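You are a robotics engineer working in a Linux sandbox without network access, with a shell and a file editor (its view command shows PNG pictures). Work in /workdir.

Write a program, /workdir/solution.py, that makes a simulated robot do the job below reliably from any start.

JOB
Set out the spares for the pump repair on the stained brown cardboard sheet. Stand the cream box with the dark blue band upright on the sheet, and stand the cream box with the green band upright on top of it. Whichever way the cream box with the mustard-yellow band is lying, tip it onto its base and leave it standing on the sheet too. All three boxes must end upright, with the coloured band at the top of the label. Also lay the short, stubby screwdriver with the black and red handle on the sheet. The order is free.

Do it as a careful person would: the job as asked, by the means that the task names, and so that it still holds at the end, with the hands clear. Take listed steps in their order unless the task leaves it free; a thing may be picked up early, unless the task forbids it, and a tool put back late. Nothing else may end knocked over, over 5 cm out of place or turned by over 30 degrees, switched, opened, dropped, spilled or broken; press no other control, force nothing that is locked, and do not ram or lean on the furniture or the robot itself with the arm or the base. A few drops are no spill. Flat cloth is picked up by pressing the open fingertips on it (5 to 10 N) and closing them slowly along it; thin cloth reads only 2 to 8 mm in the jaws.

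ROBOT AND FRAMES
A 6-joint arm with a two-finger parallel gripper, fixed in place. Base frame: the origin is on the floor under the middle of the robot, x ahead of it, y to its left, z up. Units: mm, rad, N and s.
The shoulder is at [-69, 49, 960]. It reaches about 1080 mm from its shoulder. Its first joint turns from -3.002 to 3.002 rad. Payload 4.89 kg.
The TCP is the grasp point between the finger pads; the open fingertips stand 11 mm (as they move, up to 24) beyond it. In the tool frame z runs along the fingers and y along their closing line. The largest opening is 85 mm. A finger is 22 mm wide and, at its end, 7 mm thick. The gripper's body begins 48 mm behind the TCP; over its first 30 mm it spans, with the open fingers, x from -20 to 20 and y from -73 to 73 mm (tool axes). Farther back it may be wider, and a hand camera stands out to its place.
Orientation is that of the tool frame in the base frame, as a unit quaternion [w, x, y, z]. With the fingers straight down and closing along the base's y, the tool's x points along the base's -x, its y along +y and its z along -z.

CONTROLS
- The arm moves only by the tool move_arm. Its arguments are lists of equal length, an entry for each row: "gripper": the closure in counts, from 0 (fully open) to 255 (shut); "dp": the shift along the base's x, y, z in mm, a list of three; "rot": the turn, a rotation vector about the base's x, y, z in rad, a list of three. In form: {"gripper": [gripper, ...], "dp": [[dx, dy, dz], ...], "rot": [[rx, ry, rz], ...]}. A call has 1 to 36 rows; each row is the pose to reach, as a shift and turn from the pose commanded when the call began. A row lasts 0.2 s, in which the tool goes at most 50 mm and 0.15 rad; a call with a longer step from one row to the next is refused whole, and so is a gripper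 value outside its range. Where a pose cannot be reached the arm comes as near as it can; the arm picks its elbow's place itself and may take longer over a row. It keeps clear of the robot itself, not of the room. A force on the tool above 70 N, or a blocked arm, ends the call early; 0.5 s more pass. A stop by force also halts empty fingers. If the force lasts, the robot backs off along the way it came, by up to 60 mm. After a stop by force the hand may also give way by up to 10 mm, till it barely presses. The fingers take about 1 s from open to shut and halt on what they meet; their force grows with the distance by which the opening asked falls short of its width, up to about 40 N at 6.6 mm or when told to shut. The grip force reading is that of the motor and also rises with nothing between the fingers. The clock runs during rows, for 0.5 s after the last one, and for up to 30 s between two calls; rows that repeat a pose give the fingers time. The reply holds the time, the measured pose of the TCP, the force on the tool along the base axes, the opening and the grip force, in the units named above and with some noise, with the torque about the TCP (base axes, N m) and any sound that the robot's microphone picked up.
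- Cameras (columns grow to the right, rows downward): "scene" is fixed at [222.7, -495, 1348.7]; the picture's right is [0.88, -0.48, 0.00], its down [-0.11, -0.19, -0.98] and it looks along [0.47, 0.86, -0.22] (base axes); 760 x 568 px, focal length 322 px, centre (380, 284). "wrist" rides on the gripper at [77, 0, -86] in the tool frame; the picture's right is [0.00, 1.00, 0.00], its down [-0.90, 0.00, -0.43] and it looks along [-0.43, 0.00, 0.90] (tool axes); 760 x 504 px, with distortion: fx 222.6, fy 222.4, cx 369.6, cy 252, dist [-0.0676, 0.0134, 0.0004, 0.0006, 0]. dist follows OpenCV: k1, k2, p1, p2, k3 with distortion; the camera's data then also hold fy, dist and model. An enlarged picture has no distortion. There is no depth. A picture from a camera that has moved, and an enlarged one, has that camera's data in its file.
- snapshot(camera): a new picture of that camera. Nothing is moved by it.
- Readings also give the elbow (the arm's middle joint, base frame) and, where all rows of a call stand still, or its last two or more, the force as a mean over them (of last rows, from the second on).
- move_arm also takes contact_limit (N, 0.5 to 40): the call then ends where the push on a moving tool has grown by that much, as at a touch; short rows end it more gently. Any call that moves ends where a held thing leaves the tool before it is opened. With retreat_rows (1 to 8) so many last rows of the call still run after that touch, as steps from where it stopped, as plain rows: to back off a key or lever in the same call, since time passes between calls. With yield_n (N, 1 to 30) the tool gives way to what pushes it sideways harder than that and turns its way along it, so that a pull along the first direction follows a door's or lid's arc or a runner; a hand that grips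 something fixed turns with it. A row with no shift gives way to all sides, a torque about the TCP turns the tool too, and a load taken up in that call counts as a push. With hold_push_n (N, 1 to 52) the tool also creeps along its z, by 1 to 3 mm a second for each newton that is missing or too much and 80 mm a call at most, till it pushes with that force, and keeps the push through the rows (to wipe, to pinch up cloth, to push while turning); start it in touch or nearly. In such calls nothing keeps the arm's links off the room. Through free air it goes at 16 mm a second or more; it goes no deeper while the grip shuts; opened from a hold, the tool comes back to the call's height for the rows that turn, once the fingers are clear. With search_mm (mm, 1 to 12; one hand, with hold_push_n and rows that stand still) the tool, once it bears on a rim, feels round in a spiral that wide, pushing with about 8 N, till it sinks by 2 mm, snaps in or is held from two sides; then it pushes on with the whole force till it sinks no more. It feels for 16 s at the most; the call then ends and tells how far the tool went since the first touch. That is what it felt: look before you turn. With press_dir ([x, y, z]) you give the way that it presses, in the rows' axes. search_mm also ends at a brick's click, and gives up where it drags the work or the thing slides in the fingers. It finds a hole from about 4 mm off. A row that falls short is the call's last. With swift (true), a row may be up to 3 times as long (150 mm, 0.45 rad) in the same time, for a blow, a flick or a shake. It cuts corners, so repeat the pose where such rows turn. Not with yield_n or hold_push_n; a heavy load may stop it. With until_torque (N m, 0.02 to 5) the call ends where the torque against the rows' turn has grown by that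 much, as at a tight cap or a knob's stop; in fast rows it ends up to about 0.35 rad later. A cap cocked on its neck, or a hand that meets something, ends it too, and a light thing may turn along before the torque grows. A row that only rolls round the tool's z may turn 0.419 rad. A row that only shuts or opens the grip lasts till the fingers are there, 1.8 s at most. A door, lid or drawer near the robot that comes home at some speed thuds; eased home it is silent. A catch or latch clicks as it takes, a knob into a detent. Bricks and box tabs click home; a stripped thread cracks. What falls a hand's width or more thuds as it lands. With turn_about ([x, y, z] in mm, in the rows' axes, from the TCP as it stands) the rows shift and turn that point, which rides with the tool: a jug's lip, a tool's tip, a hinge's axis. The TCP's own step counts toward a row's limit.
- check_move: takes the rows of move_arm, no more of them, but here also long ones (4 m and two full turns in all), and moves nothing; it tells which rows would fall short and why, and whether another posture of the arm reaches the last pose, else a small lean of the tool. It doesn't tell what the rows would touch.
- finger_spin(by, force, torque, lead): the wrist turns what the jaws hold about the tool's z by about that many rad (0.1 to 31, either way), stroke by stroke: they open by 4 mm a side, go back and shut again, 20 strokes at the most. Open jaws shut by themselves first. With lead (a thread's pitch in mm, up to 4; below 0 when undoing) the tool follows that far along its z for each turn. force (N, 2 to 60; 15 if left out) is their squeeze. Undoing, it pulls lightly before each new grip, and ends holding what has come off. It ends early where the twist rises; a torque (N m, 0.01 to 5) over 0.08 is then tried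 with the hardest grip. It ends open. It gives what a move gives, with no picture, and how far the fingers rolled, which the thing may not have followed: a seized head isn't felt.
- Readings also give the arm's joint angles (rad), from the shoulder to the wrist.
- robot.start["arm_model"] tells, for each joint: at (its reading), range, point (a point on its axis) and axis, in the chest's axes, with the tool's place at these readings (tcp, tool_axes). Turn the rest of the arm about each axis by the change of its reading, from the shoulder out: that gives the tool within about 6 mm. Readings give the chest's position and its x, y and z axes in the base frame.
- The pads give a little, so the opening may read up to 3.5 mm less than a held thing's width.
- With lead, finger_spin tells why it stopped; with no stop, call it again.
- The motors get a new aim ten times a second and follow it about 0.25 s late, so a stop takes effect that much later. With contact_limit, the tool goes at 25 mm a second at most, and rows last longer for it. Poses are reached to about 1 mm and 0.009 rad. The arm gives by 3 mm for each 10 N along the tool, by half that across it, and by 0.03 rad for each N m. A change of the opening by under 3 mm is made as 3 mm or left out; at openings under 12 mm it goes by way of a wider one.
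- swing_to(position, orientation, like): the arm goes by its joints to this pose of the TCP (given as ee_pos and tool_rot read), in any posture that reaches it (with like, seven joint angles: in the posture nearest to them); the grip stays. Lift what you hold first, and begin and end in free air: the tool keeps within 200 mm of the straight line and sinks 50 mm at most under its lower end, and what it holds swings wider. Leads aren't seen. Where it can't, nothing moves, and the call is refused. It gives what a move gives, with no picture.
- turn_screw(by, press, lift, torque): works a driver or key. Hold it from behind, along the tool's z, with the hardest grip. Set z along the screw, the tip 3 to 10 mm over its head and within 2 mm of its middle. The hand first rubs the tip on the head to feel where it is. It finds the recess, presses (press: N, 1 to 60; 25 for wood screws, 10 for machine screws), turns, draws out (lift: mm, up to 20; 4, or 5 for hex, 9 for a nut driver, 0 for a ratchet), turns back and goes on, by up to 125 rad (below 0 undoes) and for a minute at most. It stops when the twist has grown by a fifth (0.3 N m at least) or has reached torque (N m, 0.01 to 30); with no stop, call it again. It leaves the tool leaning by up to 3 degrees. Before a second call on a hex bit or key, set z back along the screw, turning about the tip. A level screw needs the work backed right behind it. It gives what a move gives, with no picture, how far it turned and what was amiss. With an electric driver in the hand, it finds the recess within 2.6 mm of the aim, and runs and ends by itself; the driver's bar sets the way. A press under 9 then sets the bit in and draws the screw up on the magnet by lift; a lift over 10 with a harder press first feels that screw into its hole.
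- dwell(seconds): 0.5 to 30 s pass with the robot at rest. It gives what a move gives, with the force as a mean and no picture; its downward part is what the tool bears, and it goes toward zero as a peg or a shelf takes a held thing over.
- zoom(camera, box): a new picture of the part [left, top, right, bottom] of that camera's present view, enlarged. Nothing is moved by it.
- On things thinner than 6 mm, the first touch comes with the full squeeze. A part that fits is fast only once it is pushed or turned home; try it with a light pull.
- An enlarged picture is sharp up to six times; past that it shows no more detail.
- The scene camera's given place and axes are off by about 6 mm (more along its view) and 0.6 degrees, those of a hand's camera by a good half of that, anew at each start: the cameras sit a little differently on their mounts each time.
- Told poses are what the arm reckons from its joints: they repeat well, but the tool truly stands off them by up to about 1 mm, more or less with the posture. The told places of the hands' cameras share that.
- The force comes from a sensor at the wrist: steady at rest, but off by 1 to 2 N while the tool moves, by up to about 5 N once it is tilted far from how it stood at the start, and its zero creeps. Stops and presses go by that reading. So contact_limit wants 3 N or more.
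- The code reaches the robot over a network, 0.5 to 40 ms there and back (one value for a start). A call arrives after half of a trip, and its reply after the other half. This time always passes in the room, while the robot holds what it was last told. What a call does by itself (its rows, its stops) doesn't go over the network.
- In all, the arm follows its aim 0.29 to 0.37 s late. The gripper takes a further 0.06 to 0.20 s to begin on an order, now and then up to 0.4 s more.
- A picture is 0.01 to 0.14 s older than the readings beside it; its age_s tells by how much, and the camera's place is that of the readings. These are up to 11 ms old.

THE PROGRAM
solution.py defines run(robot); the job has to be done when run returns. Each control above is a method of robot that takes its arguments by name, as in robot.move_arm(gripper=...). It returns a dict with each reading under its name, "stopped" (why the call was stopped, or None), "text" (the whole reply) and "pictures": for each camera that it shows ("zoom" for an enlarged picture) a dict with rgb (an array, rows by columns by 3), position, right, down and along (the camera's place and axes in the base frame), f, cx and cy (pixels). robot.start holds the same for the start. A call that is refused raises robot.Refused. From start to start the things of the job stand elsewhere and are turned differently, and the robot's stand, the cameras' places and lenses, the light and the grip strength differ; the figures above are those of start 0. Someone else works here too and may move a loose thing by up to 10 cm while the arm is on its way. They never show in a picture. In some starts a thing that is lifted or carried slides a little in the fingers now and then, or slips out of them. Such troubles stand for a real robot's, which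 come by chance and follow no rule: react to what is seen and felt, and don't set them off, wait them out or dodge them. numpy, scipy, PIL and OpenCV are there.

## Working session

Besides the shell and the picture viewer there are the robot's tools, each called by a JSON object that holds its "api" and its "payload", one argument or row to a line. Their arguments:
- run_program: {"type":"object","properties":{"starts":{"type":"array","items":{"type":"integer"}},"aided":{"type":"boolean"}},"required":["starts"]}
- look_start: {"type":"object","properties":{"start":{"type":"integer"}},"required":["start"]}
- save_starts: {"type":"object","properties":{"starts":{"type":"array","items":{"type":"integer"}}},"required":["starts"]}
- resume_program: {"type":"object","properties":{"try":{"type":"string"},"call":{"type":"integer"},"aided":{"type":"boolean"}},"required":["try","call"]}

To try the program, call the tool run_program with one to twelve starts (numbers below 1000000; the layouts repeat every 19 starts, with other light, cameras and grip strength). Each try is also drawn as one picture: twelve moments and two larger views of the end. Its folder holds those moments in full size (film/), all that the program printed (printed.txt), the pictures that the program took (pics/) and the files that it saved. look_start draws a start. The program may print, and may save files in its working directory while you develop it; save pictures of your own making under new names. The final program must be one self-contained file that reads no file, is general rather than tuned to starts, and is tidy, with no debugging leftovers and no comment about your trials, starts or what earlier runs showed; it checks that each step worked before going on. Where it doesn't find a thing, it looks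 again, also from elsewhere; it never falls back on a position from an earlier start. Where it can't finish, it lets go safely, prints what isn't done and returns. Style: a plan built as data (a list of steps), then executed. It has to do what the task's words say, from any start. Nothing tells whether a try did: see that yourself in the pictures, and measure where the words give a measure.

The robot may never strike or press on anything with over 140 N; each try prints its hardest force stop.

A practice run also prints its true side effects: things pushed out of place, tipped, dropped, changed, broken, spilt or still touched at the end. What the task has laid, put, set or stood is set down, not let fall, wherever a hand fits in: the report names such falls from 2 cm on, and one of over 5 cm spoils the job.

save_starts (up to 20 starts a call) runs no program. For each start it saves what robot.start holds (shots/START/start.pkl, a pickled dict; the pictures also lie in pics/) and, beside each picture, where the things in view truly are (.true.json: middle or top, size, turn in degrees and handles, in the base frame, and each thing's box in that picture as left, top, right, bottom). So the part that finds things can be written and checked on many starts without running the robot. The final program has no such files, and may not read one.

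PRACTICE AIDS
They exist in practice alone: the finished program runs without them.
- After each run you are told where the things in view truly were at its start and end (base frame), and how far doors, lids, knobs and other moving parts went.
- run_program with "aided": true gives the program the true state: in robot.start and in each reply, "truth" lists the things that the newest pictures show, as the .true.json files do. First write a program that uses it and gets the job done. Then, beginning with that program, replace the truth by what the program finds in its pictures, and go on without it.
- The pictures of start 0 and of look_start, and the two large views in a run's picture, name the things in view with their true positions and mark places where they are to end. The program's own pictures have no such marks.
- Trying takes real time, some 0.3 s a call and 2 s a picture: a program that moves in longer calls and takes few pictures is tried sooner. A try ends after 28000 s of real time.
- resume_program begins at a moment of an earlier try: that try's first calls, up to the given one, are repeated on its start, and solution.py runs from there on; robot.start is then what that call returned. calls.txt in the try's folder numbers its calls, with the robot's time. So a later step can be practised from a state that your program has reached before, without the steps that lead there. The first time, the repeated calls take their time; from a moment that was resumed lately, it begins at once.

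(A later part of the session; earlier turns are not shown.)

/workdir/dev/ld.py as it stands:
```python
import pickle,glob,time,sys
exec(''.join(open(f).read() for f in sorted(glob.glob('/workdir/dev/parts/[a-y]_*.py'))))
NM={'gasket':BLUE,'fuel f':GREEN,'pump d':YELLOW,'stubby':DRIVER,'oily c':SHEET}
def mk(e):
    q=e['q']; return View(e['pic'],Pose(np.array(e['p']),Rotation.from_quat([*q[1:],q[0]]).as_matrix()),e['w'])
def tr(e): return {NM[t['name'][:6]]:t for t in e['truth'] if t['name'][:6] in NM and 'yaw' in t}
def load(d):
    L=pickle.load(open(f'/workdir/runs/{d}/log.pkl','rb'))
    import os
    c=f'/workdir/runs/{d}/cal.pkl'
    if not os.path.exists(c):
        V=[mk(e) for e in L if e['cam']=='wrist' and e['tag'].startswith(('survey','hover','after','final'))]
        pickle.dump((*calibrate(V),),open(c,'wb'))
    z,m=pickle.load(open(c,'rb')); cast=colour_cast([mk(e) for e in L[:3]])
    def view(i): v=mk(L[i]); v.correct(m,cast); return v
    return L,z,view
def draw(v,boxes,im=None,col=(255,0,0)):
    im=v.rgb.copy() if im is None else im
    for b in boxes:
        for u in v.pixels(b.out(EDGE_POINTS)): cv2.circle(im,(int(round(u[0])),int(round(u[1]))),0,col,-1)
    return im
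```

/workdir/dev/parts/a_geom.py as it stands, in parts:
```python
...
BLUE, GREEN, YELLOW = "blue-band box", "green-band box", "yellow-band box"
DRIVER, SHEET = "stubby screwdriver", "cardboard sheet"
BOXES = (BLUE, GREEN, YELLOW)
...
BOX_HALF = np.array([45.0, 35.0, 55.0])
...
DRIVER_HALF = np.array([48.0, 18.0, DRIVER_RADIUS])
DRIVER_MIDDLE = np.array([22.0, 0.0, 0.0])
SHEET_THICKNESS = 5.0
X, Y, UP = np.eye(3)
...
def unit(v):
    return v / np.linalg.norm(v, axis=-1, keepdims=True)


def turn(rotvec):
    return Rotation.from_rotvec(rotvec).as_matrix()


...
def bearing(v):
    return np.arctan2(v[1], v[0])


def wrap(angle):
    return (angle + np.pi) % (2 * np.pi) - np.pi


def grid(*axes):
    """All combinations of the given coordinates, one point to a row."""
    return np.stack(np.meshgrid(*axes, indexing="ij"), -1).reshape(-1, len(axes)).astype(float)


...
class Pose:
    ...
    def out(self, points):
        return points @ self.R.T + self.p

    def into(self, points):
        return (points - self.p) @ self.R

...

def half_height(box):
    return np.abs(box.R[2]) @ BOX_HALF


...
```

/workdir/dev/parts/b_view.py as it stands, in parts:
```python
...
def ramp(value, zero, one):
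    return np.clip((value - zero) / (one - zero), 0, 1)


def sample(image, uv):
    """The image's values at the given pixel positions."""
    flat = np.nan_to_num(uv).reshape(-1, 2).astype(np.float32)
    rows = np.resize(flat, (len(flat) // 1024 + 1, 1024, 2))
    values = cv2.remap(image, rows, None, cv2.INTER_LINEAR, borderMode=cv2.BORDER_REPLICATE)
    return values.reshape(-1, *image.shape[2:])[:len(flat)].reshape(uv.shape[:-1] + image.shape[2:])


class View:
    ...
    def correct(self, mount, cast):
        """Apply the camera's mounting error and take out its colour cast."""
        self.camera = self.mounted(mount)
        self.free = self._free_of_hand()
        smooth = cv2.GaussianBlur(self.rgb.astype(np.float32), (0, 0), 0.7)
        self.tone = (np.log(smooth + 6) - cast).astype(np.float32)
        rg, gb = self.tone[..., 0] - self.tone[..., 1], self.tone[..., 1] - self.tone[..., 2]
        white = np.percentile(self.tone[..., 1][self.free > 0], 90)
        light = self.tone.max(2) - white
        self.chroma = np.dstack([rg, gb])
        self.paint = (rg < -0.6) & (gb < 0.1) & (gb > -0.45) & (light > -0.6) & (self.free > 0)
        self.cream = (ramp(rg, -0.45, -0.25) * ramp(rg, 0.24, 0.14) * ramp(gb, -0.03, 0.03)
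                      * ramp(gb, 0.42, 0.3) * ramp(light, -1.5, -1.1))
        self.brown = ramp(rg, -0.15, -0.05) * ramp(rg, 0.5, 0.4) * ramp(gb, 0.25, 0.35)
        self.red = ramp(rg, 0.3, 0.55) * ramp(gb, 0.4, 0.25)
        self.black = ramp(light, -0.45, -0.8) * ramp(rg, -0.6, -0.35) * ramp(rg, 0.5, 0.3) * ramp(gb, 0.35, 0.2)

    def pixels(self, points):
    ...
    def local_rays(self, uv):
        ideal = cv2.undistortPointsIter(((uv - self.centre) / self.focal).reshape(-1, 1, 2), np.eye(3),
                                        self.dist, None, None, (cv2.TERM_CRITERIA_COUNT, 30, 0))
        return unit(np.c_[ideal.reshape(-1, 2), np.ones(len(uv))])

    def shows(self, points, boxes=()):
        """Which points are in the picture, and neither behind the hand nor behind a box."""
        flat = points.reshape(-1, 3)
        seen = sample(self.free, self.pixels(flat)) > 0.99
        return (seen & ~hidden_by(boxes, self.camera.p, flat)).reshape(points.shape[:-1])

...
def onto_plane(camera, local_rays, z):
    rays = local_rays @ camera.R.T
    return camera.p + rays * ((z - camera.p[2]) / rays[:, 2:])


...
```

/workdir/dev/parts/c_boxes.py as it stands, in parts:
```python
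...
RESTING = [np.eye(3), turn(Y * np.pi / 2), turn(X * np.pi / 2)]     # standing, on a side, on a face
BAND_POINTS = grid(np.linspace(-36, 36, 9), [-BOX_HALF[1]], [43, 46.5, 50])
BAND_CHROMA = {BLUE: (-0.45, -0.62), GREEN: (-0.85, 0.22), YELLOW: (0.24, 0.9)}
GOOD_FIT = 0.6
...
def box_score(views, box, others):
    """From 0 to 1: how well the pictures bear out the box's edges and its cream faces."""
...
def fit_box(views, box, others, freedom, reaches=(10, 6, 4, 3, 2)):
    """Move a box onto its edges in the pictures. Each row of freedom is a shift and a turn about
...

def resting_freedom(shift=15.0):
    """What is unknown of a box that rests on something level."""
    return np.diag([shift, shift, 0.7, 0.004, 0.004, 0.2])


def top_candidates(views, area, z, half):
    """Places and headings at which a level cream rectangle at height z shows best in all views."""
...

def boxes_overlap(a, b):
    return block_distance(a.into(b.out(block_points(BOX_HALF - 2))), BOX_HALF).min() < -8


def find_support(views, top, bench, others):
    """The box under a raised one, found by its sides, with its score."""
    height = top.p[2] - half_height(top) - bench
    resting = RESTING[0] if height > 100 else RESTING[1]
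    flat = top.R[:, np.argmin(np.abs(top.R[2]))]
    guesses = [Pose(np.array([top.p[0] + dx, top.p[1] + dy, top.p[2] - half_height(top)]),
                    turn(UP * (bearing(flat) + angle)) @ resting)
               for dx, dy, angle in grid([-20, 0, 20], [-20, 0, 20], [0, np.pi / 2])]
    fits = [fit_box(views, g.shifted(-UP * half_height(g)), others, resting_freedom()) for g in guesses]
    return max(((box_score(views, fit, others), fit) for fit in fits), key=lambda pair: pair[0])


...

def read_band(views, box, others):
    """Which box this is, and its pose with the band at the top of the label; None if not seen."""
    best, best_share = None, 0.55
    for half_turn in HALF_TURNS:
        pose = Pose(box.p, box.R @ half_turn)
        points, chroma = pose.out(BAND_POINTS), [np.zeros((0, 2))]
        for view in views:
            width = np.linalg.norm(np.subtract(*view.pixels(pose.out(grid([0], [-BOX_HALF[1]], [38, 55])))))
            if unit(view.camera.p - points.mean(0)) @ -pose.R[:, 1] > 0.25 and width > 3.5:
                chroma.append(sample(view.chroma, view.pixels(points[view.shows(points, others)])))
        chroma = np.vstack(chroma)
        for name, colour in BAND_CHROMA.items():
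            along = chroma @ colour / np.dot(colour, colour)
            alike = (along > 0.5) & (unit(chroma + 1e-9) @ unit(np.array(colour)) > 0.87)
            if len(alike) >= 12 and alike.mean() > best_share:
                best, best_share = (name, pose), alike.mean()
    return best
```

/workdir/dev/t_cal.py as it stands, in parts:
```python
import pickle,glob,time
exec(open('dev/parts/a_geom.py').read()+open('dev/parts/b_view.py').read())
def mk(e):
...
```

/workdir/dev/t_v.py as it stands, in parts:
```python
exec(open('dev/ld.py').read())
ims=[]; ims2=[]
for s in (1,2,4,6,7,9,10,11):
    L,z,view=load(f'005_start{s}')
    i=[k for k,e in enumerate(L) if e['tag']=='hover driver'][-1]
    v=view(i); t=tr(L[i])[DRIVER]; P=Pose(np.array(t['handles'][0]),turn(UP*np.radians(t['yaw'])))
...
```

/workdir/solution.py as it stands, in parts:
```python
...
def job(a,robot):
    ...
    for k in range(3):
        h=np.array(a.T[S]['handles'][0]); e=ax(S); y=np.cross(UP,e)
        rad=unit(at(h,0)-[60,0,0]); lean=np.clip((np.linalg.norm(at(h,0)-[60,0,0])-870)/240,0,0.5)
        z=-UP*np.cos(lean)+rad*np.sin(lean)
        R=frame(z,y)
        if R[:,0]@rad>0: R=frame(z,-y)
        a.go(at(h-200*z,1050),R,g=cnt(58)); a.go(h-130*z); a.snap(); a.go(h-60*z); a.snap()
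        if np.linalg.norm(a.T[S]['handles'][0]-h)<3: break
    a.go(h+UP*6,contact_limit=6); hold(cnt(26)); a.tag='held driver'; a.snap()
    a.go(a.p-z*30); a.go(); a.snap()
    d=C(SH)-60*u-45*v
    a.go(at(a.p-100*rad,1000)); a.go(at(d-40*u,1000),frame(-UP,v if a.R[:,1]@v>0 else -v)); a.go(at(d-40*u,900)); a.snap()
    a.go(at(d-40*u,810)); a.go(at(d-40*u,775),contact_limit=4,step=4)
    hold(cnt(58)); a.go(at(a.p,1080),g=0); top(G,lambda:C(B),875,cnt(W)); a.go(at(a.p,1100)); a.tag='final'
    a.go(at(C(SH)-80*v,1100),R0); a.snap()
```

View /tmp/m.png

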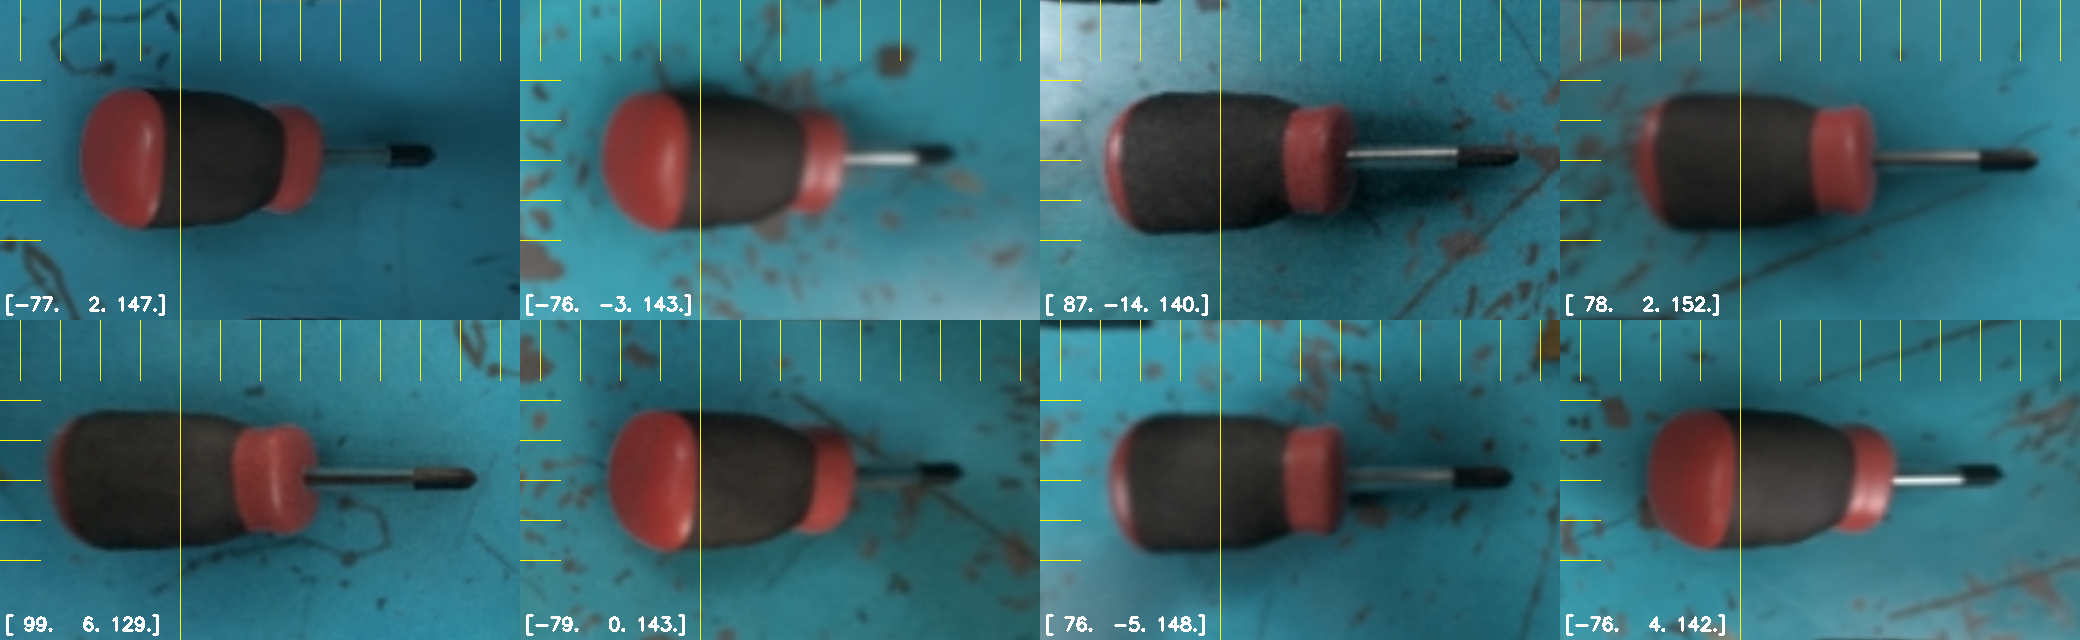

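```bash
cd /workdir/dev/parts; python3 - <<'EOF'
s=open('a_geom.py').read()
s=s.replace("DRIVER_MIDDLE = np.array([22.0, 0.0, 0.0])","DRIVER_MIDDLE = np.array([26.0, 0.0, 0.0])")
s=s.replace('''def half_height(box):''','''def block_of(name, pose):
    """The block that encloses a thing: its pose and half sizes."""
    return (Pose(pose.out(DRIVER_MIDDLE), pose.R), DRIVER_HALF) if name == DRIVER else (pose, BOX_HALF)


def half_height(box):''')
open('a_geom.py','w').write(s)
s=open('b_view.py').read()
s=s.replace("ramp(light, -0.45, -0.8)","ramp(light, -0.25, -0.55)")
open('b_view.py','w').write(s)
s=open('c_boxes.py').read()
s=s.replace("[43, 46.5, 50])","[42, 45, 48])")
s=s.replace("{BLUE: (-0.45, -0.62), GREEN: (-0.85, 0.22), YELLOW: (0.24, 0.9)}","{BLUE: (-0.4, -0.36), GREEN: (-0.6, 0.28), YELLOW: (0.24, 0.8)}")
a=s.index("def find_support("); b=s.index("def read_band(")
s=s[:a]+'''def raised(box, bench):
    return box.p[2] - half_height(box) > bench + 45


def stands_on(top, box):
    return (abs(top.p[2] - half_height(top) - box.p[2] - half_height(box)) < 12
            and np.linalg.norm((top.p - box.p)[:2]) < 70)


def find_support(views, top, bench, others, expected):
    """The box under a raised one, found by its sides, with its score."""
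    foot = top.p - UP * half_height(top)
    resting = RESTING[0] if foot[2] - bench > 102 else RESTING[1]
    level = top.R[:, np.argmin(np.abs(top.R[2]))]
    guesses = [Pose(foot + [dx, dy, -np.abs(resting[2]) @ BOX_HALF], turn(UP * (bearing(level) + angle)) @ resting)
               for dx, dy, angle in grid([-18, 0, 18], [-18, 0, 18], [0, np.pi / 2])]
    guesses += [box for box in expected if stands_on(top, box)]
    fits = [fit_box(views, guess, others, resting_freedom(), (6, 4, 3, 2)) for guess in guesses]
    return max(((box_score(views, fit, others), fit) for fit in fits), key=lambda pair: pair[0])


def find_boxes(views, area, bench, expected):
    """Up to three boxes that rest on the bench or on each other; which is which is left open."""
    guesses = []
    for level, resting in itertools.product((0, 90, 110), RESTING):
        half = np.abs(resting) @ BOX_HALF
        z = bench + SHEET_THICKNESS / 2 + level + 2 * half[2]
        for score, top, angle in top_candidates(views, area, z, half[:2]):
            guesses.append((score, Pose(top - UP * half[2], turn(UP * angle) @ resting)))
    guesses.sort(key=lambda pair: -pair[0])
    freedom = resting_freedom(rise=2.5)
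    fits = [fit_box(views, guess, [], freedom, (5, 4, 3, 2)) for guess in expected + [g for _, g in guesses[:16]]]
    boxes = []
    while fits and len(boxes) < len(BOXES):
        scores = [box_score(views, fit, boxes) for fit in fits]
        if max(scores) < GOOD_FIT:
            break
        boxes.append(fits[int(np.argmax(scores))])
        fits = [fit for fit in fits if not boxes_overlap(fit, boxes[-1])]
    for top in [box for box in boxes if raised(box, bench)]:
        boxes = [box for box in boxes if not stands_on(top, box)]
        score, support = find_support(views, top, bench, boxes, expected)
        boxes = boxes + [support] if score > 0.5 else [box for box in boxes if box is not top]
    boxes = [fit_box(views, box, without(boxes, box), freedom, (3, 2)) for box in boxes]
    return sorted(boxes, key=lambda box: -box_score(views, box, without(boxes, box)))[:len(BOXES)]


'''+s[b:]
s=s.replace('''def resting_freedom(shift=15.0):
    """What is unknown of a box that rests on something level."""
    return np.diag([shift, shift, 0.7, 0.004, 0.004, 0.2])''','''def resting_freedom(rise=0.5):
    """What is unknown of a box that rests on something level."""
    return np.diag([15, 15, rise, 0.004, 0.004, 0.2])


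def held_freedom(hand):
    """What is unknown of a box between the pads: it can slide and pivot on them."""
    return np.kron(np.eye(2), hand.R.T) * np.array([[12], [1.5], [12], [0.015], [0.25], [0.015]])''')
s=s.replace("def boxes_overlap(a, b):","def without(things, thing):\n    return [other for other in things if other is not thing]\n\n\ndef boxes_overlap(a, b):")
open('c_boxes.py','w').write(s)
EOF
cat > d_flat.py <<'EOF'
# ------------------------------------------------------- finding the screwdriver and the sheet

# Rings round the handle, as (x, radius): the red cap, the black grip and the red collar.
CAP = np.array([(-20.5, 9.0), (-18.0, 13.5), (-15.5, 15.5)])
GRIP = np.array([(-11.0, 17.0), (-4.0, 17.3), (3.0, 17.0), (10.0, 16.0), (18.0, 13.5)])
COLLAR = np.array([(24.0, 13.0), (26.5, 13.2), (29.0, 12.5)])
SHAFT = np.array([(x, 0.0) for x in (46.0, 54.0, 62.0, 68.0)])
GOOD_DRIVER = 0.4


def driver_scores(views, places, z, boxes):
    """From 0 to 1, for each row (x, y, heading): how well the pictures show the screwdriver there."""
    centre = np.c_[places[:, :2], np.full(len(places), z)]
    axis = np.c_[np.cos(places[:, 2]), np.sin(places[:, 2]), np.zeros(len(places))]
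    total, weights = 0, 0
    for view in views:
        to_eye = view.camera.p - centre
        side = unit(np.cross(axis, to_eye))
        front = np.cross(side, axis)

        def mean(image, rings, angles=(-1.05, -0.5, 0, 0.5, 1.05)):
            (x, r), angle = np.repeat(rings, len(angles), 0).T[..., None], np.tile(angles, len(rings))[:, None]
            points = (centre[:, None] + x * axis[:, None]
                      + r * (np.cos(angle) * front[:, None] + np.sin(angle) * side[:, None]))
            return sample(image, view.pixels(points)).mean(1)

        beside = mean(view.black + view.red, np.vstack([GRIP, COLLAR]) + [0, 4], (-np.pi / 2, np.pi / 2))
        colours = (mean(view.red, CAP) + 0.1) * (mean(view.red, COLLAR) + 0.1) * mean(view.black, GRIP) ** 2 / 1.21
        score = colours ** 0.4 * (1 - 0.6 * np.minimum(beside, 1)) * (0.9 + 0.1 * mean(view.black, SHAFT, (0,)))
        ends = centre[:, None] + np.array([[-20], [30]]) * axis[:, None]
        weight = view.shows(ends, boxes).all(1) / (to_eye ** 2).sum(1)
        total, weights = total + score * weight, weights + weight
    return total / np.maximum(weights, 1e-12)


def find_driver(views, area, z, boxes):
    """The screwdriver's pose, sought round each red patch within the area; None if not seen."""
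    patches = []
    for view in views:
        centres = cv2.connectedComponentsWithStats((view.red * view.free > 0.4).astype(np.uint8))[3][1:]
        for point in onto_plane(view.camera, view.local_rays(centres), z + 6) if len(centres) else ():
            inside = (point[:2] > area[0]).all() and (point[:2] < area[1]).all()
            if inside and all(np.linalg.norm(point - other) > 10 for other in patches):
                patches.append(point)
    dx, dy, along, angle = grid([-7, 0, 7], [-7, 0, 7], [-18, 26], np.arange(0, 2 * np.pi, np.pi / 12)).T
    best, best_score = None, GOOD_DRIVER
    for x, y, _ in patches[:60]:
        places = np.c_[x + dx - along * np.cos(angle), y + dy - along * np.sin(angle), angle]
        scores = driver_scores(views, places, z, boxes)
        if scores.max() < 0.5 * best_score:
            continue
        place = places[np.argmax(scores)]
        fit = minimize(lambda p: -driver_scores(views, p[None], z, boxes)[0], place, method="Nelder-Mead",
                       options={"initial_simplex": place + np.vstack([np.zeros(3), np.diag([4, 4, 0.15])]),
                                "xatol": 0.05, "fatol": 1e-3})
        if -fit.fun > best_score:
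            best, best_score = Pose(np.array([*fit.x[:2], z]), turn(UP * fit.x[2])), -fit.fun
    return best


class Region:
    """A level patch, kept as the distance to its outline, positive inside."""
    CELL = 2.5

    def __init__(self, mask, corner):
        self.pose = Pose(corner, np.eye(3))
        mask = np.pad(mask[1:-1, 1:-1], 1)
        inside, outside = ndimage.distance_transform_edt(mask), ndimage.distance_transform_edt(~mask)
        self.field = ((inside - outside + np.where(mask, -0.5, 0.5)) * self.CELL).astype(np.float32)

    @classmethod
    def cells(cls, area, z):
        xs, ys = (np.arange(lo, hi, cls.CELL) for lo, hi in zip(*area))
        return grid(xs, ys, [z]).reshape(len(xs), len(ys), 3)

    def depth(self, points):
        return sample(self.field, self.pose.into(points)[..., 1::-1] / self.CELL)

    def points(self, least, most=np.inf, stride=1):
        """Points of the patch whose depth lies in the given range."""
        field = self.field[::stride, ::stride]
        cells = np.argwhere((field >= least) & (field <= most)) * stride * self.CELL
        return self.pose.out(np.c_[cells, np.zeros(len(cells))])


def brownness(views, points, boxes):
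    """How brown the points look, and whether any view shows them."""
    seen = np.array([view.shows(points, boxes) for view in views])
    brown = np.array([sample(view.brown, view.pixels(points)) for view in views])
    return (brown * seen).sum(0) / np.maximum(seen.sum(0), 1), seen.any(0)


def find_sheet(views, area, bench, boxes):
    """The largest brown patch at the bench's height, if it is seen whole; else None."""
    cells = Region.cells(area, bench + SHEET_THICKNESS)
    brown, seen = brownness(views, cells, boxes)
    labels, count = ndimage.label(ndimage.binary_opening(brown > 0.55, iterations=2))
    if not count:
        return None
    mask = ndimage.binary_fill_holes(labels == 1 + np.argmax(np.bincount(labels.ravel())[1:]))
    rim = ndimage.binary_dilation(mask, iterations=3) & ~mask
    if mask.sum() * Region.CELL ** 2 < 20000 or seen[rim].mean() < 0.95:
        return None
    return Region(mask, cells[0, 0])


def track_sheet(views, sheet, boxes):
    """Move the sheet's outline to where the pictures show it. Tells whether they do."""
    rim = np.vstack([sheet.points(1, 12, 2), sheet.points(-12, -1, 2)])[::2]
    sign, middle = np.sign(sheet.depth(rim)), rim.mean(0)
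    cells = Region.cells((rim.min(0)[:2] - 140, rim.max(0)[:2] + 140), middle[2])
    brown, seen = brownness(views, cells, boxes)
    evidence = np.dstack([(2 * brown - 1) * seen, seen]).astype(np.float32)

    def motion(m):
        return Pose(middle + [m[0], m[1], 0], turn(UP * m[2])) @ Pose(-middle, np.eye(3))

    def agreement(m):
        votes, count = sample(evidence, (motion(m).out(rim) - cells[0, 0])[:, 1::-1] / Region.CELL).T
        return votes @ sign / max(count.sum(), 0.35 * len(rim))

    def refine(m):
        simplex = m + np.vstack([np.zeros(3), np.diag([4, 4, 0.03])])
        return minimize(lambda v: -agreement(v), m, method="Nelder-Mead", options={"initial_simplex": simplex}).x

    best = refine(np.zeros(3))
    if agreement(best) < 0.7:
        shifts = np.arange(-120, 121, 12)
        best = refine(max(grid(shifts, shifts, np.arange(-0.6, 0.61, 0.1)), key=agreement))
    if agreement(best) < 0.6:
        return False
    sheet.pose = motion(best) @ sheet.pose
    return True


def find_bare_bench(views, area, bench):
    """The part of the bench where nothing but paint and its small marks are seen."""
    cells = Region.cells(area, bench)
    seen = np.array([view.shows(cells) for view in views])
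    paint = np.array([sample(view.paint.astype(np.float32), view.pixels(cells)) for view in views])
    share = (paint * seen).sum(0) / np.maximum(seen.sum(0), 1)
    return Region(cv2.blur(share, (9, 9)) > 0.4, cells[0, 0])


EOF
cd /workdir; cat > dev/t_drv.py <<'EOF'
exec(open('dev/ld.py').read())
area=(np.array([100,-100]),np.array([1100,1000]))
for s in range(1,13):
    L,z,view=load(f'005_start{s}')
    V=[view(i) for i in (0,1,2)]; T=tr(L[0]); t=time.time()
    B=find_boxes(V,area,z,[]); o=''
    for b in B:
        n=min([k for k in T if k in BOXES],key=lambda k:np.linalg.norm(T[k]['centre']-b.p)); r=read_band(V,b,without(B,b))
        o+=' %s%s%.2f%s'%(n[0],(b.p-T[n]['centre']).round().astype(int),box_score(V,b,without(B,b)),r[0][0] if r else '-')
    def rep(V,t,zz,B):
        d=find_driver(V,area,zz,B)
        if d is None: return ' None'
        e=d.into(np.array(t['handles'][0])); return ' |(%.0f,%.0f,%.0f°)%.2f'%(e[0],e[1],np.degrees(wrap(bearing(d.R[:,0])-np.radians(t['yaw']))),driver_scores(V,np.array([[*d.p[:2],bearing(d.R[:,0])]]),zz,B)[0])
    o+=rep(V,T[DRIVER],z+16.5,B)+rep(V[:1],T[DRIVER],z+16.5,B)
    for i in [k for k,e in enumerate(L) if e['tag']=='hover driver'][-2:]: o+=rep([view(i)],tr(L[i])[DRIVER],z+16.5,[])
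    i=[k for k,e in enumerate(L) if e['tag']=='held driver'][0]; o+=rep([view(i)],tr(L[i])[DRIVER],z+16.5,[])
    sh=find_sheet(V,area,z,B); p0=sh.points(0).mean(0); Tf=tr(L[-1])
    Bf=[Pose(np.array(Tf[n]['centre']),turn(UP*np.radians(Tf[n]['yaw']))) for n in BOXES]
    ok=track_sheet([view(len(L)-1)],sh,Bf)
    print(s,o,'sheet',(p0-T[SHEET]['centre'])[:2].round(),ok,(sh.points(0).mean(0)-p0)[:2].round(),'%.1fs'%(time.time()-t))
EOF
python3 dev/t_drv.py
```

```text
1  b[ 0 -1  0]0.98b b[ 0 -1  0]0.98b b[ 0 -1  0]0.98b |(6,1,3°)0.55 None |(4,1,3°)0.58 |(5,0,-1°)0.65 |(6,2,2°)0.45 sheet [-35.   4.] True [0. 0.] 3.2s
2  y[ 2 -1  2]0.89- y[ 2 -1  2]0.89- b[ 2 -1  1]0.88b |(9,0,-175°)0.44 None |(5,-1,-180°)0.50 |(3,-1,180°)0.53 None sheet [-36.   3.] True [0. 0.] 3.7s
3  y[0 0 2]0.97- y[0 0 2]0.97- y[0 0 2]0.97- None None |(4,-0,-1°)0.61 |(6,-1,-4°)0.57 None sheet [-35.   5.] True [-1. -0.] 2.3s
4  b[ 0 -1  1]0.97b b[ 0 -1  1]0.97b b[ 0 -1  1]0.97b None None |(-3,1,-1°)0.70 |(-2,0,-1°)0.62 None sheet [-36.   5.] True [ 0. -0.] 2.9s
5  y[1 0 2]0.97- y[1 0 2]0.97- y[1 0 2]0.97- |(3,-1,-2°)0.47 None |(1,-1,4°)0.52 |(4,-1,3°)0.55 |(5,1,2°)0.43 sheet [-35.   4.] True [  54. -109.] 2.9s
6  y[ 0 -1  2]0.94- y[ 0 -1  2]0.94- y[ 0 -1  2]0.94- |(-4,0,1°)0.46 None |(-3,0,0°)0.73 |(-3,0,0°)0.76 |(-2,1,0°)0.42 sheet [-35.   3.] True [ 1. -0.] 2.8s
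7  y[1 0 2]0.95- y[1 0 2]0.95- y[1 0 2]0.95- None None |(-2,0,0°)0.65 |(-1,0,0°)0.45 None sheet [-34.   5.] True [ 1. -2.] 3.2s
8  b[1 0 1]0.97b b[1 0 1]0.97b b[1 0 1]0.97b |(-2,-0,2°)0.51 None |(-3,-0,0°)0.73 |(-2,-0,1°)0.67 None sheet [-35.   4.] True [ 0. -0.] 3.4s
9  y[1 0 2]0.98- y[1 0 2]0.98- y[1 0 2]0.98- |(0,0,-0°)0.47 |(1,0,1°)0.42 |(1,0,0°)0.66 |(2,-0,-1°)0.69 |(4,0,2°)0.42 sheet [-35.   4.] True [0. 0.] 2.7s
10  y[1 1 3]0.96- y[1 1 3]0.96- y[1 1 3]0.96- |(-1,-1,-2°)0.50 None |(-2,-1,-1°)0.62 |(-1,-0,-2°)0.50 None sheet [-35.   5.] True [ 1. -2.] 2.9s
11  y[1 0 2]0.97- y[1 0 2]0.97- y[1 0 2]0.97- |(2,1,3°)0.47 None |(2,-1,-3°)0.59 |(3,-1,-3°)0.58 |(4,-1,-5°)0.42 sheet [-34.   4.] True [1. 1.] 2.8s
12  y[ 0 -1  1]0.97- y[ 0 -1  1]0.97- y[ 0 -1  1]0.97- |(-5,-0,14°)0.45 None |(-5,-1,3°)0.60 None None sheet [-36.   5.] True [0. 0.] 3.2s
```

```bash
cd /workdir; ls; ls dev dev/parts; wc -l dev/parts/*; cat dev/ld.py; cat dev/parts/a_geom.py
```

```text
dev
pics
runs
shots
solution.py
start0
dev:
an1.py
base.py
ikchk.py
ld.py
mont.py
parts
show.py
stats.py
t_box.py
t_cal.py
t_drv.py
t_v.py

dev/parts:
a_geom.py
b_view.py
c_boxes.py
d_flat.py
  139 dev/parts/a_geom.py
  137 dev/parts/b_view.py
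  231 dev/parts/c_boxes.py
  144 dev/parts/d_flat.py
  651 total
import pickle,glob,time,sys
exec(''.join(open(f).read() for f in sorted(glob.glob('/workdir/dev/parts/[a-y]_*.py'))))
NM={'gasket':BLUE,'fuel f':GREEN,'pump d':YELLOW,'stubby':DRIVER,'oily c':SHEET}
def mk(e):
    q=e['q']; return View(e['pic'],Pose(np.array(e['p']),Rotation.from_quat([*q[1:],q[0]]).as_matrix()),e['w'])
def tr(e): return {NM[t['name'][:6]]:t for t in e['truth'] if t['name'][:6] in NM and 'yaw' in t}
def load(d):
    L=pickle.load(open(f'/workdir/runs/{d}/log.pkl','rb'))
    import os
    c=f'/workdir/runs/{d}/cal.pkl'
    if not os.path.exists(c):
        V=[mk(e) for e in L if e['cam']=='wrist' and e['tag'].startswith(('survey','hover','after','final'))]
        pickle.dump((*calibrate(V),),open(c,'wb'))
    z,m=pickle.load(open(c,'rb')); cast=colour_cast([mk(e) for e in L[:3]])
    def view(i): v=mk(L[i]); v.correct(m,cast); return v
    return L,z,view
def draw(v,boxes,im=None,col=(255,0,0)):
    im=v.rgb.copy() if im is None else im
    for b in boxes:
        for u in v.pixels(b.out(EDGE_POINTS)): cv2.circle(im,(int(round(u[0])),int(round(u[1]))),0,col,-1)
    return im
"""Set out the pump spares on the cardboard sheet.

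The wrist camera is calibrated on the bench's paint marks, and models of the boxes, the
screwdriver and the sheet are fitted to its pictures. Each step of PLAN moves one thing along a
path that is checked for reach and clearance, and is repeated until a fresh look shows it done.
Lengths are in mm and angles in rad, in the base frame unless said otherwise.
"""
import itertools
from dataclasses import dataclass

import cv2
import numpy as np
from scipy import ndimage
from scipy.optimize import least_squares, minimize
from scipy.spatial.transform import Rotation

BLUE, GREEN, YELLOW = "blue-band box", "green-band box", "yellow-band box"
DRIVER, SHEET = "stubby screwdriver", "cardboard sheet"
BOXES = (BLUE, GREEN, YELLOW)

# Each step: the thing, and what it is to end on. The stack is finished last, so that the arm
# never has to reach over it.
PLAN = [
    (DRIVER, SHEET),
    (BLUE, SHEET),
    (YELLOW, SHEET),
    (GREEN, BLUE),
]

# A box's axes: x along the label, y from the label to the back, z from the base to the band.
BOX_HALF = np.array([45.0, 35.0, 55.0])
# The screwdriver's x runs from the middle of its handle towards its tip.
DRIVER_RADIUS = 16.5
DRIVER_HALF = np.array([48.0, 18.0, DRIVER_RADIUS])
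DRIVER_MIDDLE = np.array([26.0, 0.0, 0.0])
SHEET_THICKNESS = 5.0

X, Y, UP = np.eye(3)


class Trouble(Exception):
    """A step did not go as expected; the scene has to be looked at again."""


# ---------------------------------------------------------------------------------- geometry

def unit(v):
    return v / np.linalg.norm(v, axis=-1, keepdims=True)


def turn(rotvec):
    return Rotation.from_rotvec(rotvec).as_matrix()


def turn_between(a, b):
    """The rotation vector that takes orientation a to b."""
    return Rotation.from_matrix(b @ a.T).as_rotvec()


def heading(angle):
    return np.array([np.cos(angle), np.sin(angle), 0.0])


def bearing(v):
    return np.arctan2(v[1], v[0])


def wrap(angle):
    return (angle + np.pi) % (2 * np.pi) - np.pi


def grid(*axes):
    """All combinations of the given coordinates, one point to a row."""
    return np.stack(np.meshgrid(*axes, indexing="ij"), -1).reshape(-1, len(axes)).astype(float)


@dataclass
class Pose:
    p: np.ndarray
    R: np.ndarray

    def __matmul__(self, other):
        return Pose(self.p + self.R @ other.p, self.R @ other.R)

    def inverse(self):
        return Pose(-self.R.T @ self.p, self.R.T)

    def out(self, points):
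        return points @ self.R.T + self.p

    def into(self, points):
        return (points - self.p) @ self.R

    def shifted(self, shift):
        return Pose(self.p + shift, self.R)

    def gap_to(self, other):
        """Distance and angle to another pose."""
        return np.linalg.norm(self.p - other.p), np.linalg.norm(turn_between(self.R, other.R))


def block_distance(local, half):
    """Signed distance of points, given in a block's own axes, from that block."""
    d = np.abs(local) - half
    return np.linalg.norm(np.maximum(d, 0), axis=-1) + np.minimum(d.max(-1), 0)


def block_points(half, n=5):
    """Points spread over the faces of a block."""
    points = grid(*[np.linspace(-1, 1, n)] * 3)
    return points[np.abs(points).max(1) == 1] * half


def block_of(name, pose):
    """The block that encloses a thing: its pose and half sizes."""
    return (Pose(pose.out(DRIVER_MIDDLE), pose.R), DRIVER_HALF) if name == DRIVER else (pose, BOX_HALF)


def half_height(box):
    return np.abs(box.R[2]) @ BOX_HALF


def hidden_by(boxes, eye, points):
    """Which points lie behind one of the boxes, as seen from the eye."""
    hidden = np.zeros(len(points), bool)
    for box in boxes:
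        start = box.into(eye)
        ray = box.into(points) - start + 1e-9
        near, far = (-BOX_HALF - start) / ray, (BOX_HALF - start) / ray
        enter, leave = np.minimum(near, far).max(1), np.maximum(near, far).min(1)
        hidden |= (enter < leave) & (enter < 0.995) & (leave > 0)
    return hidden


def finger_reach(opening):
    """How far the fingertips stand beyond the TCP."""
    return 24.0 - 13.0 * (opening / 85.0) ** 2.3
```

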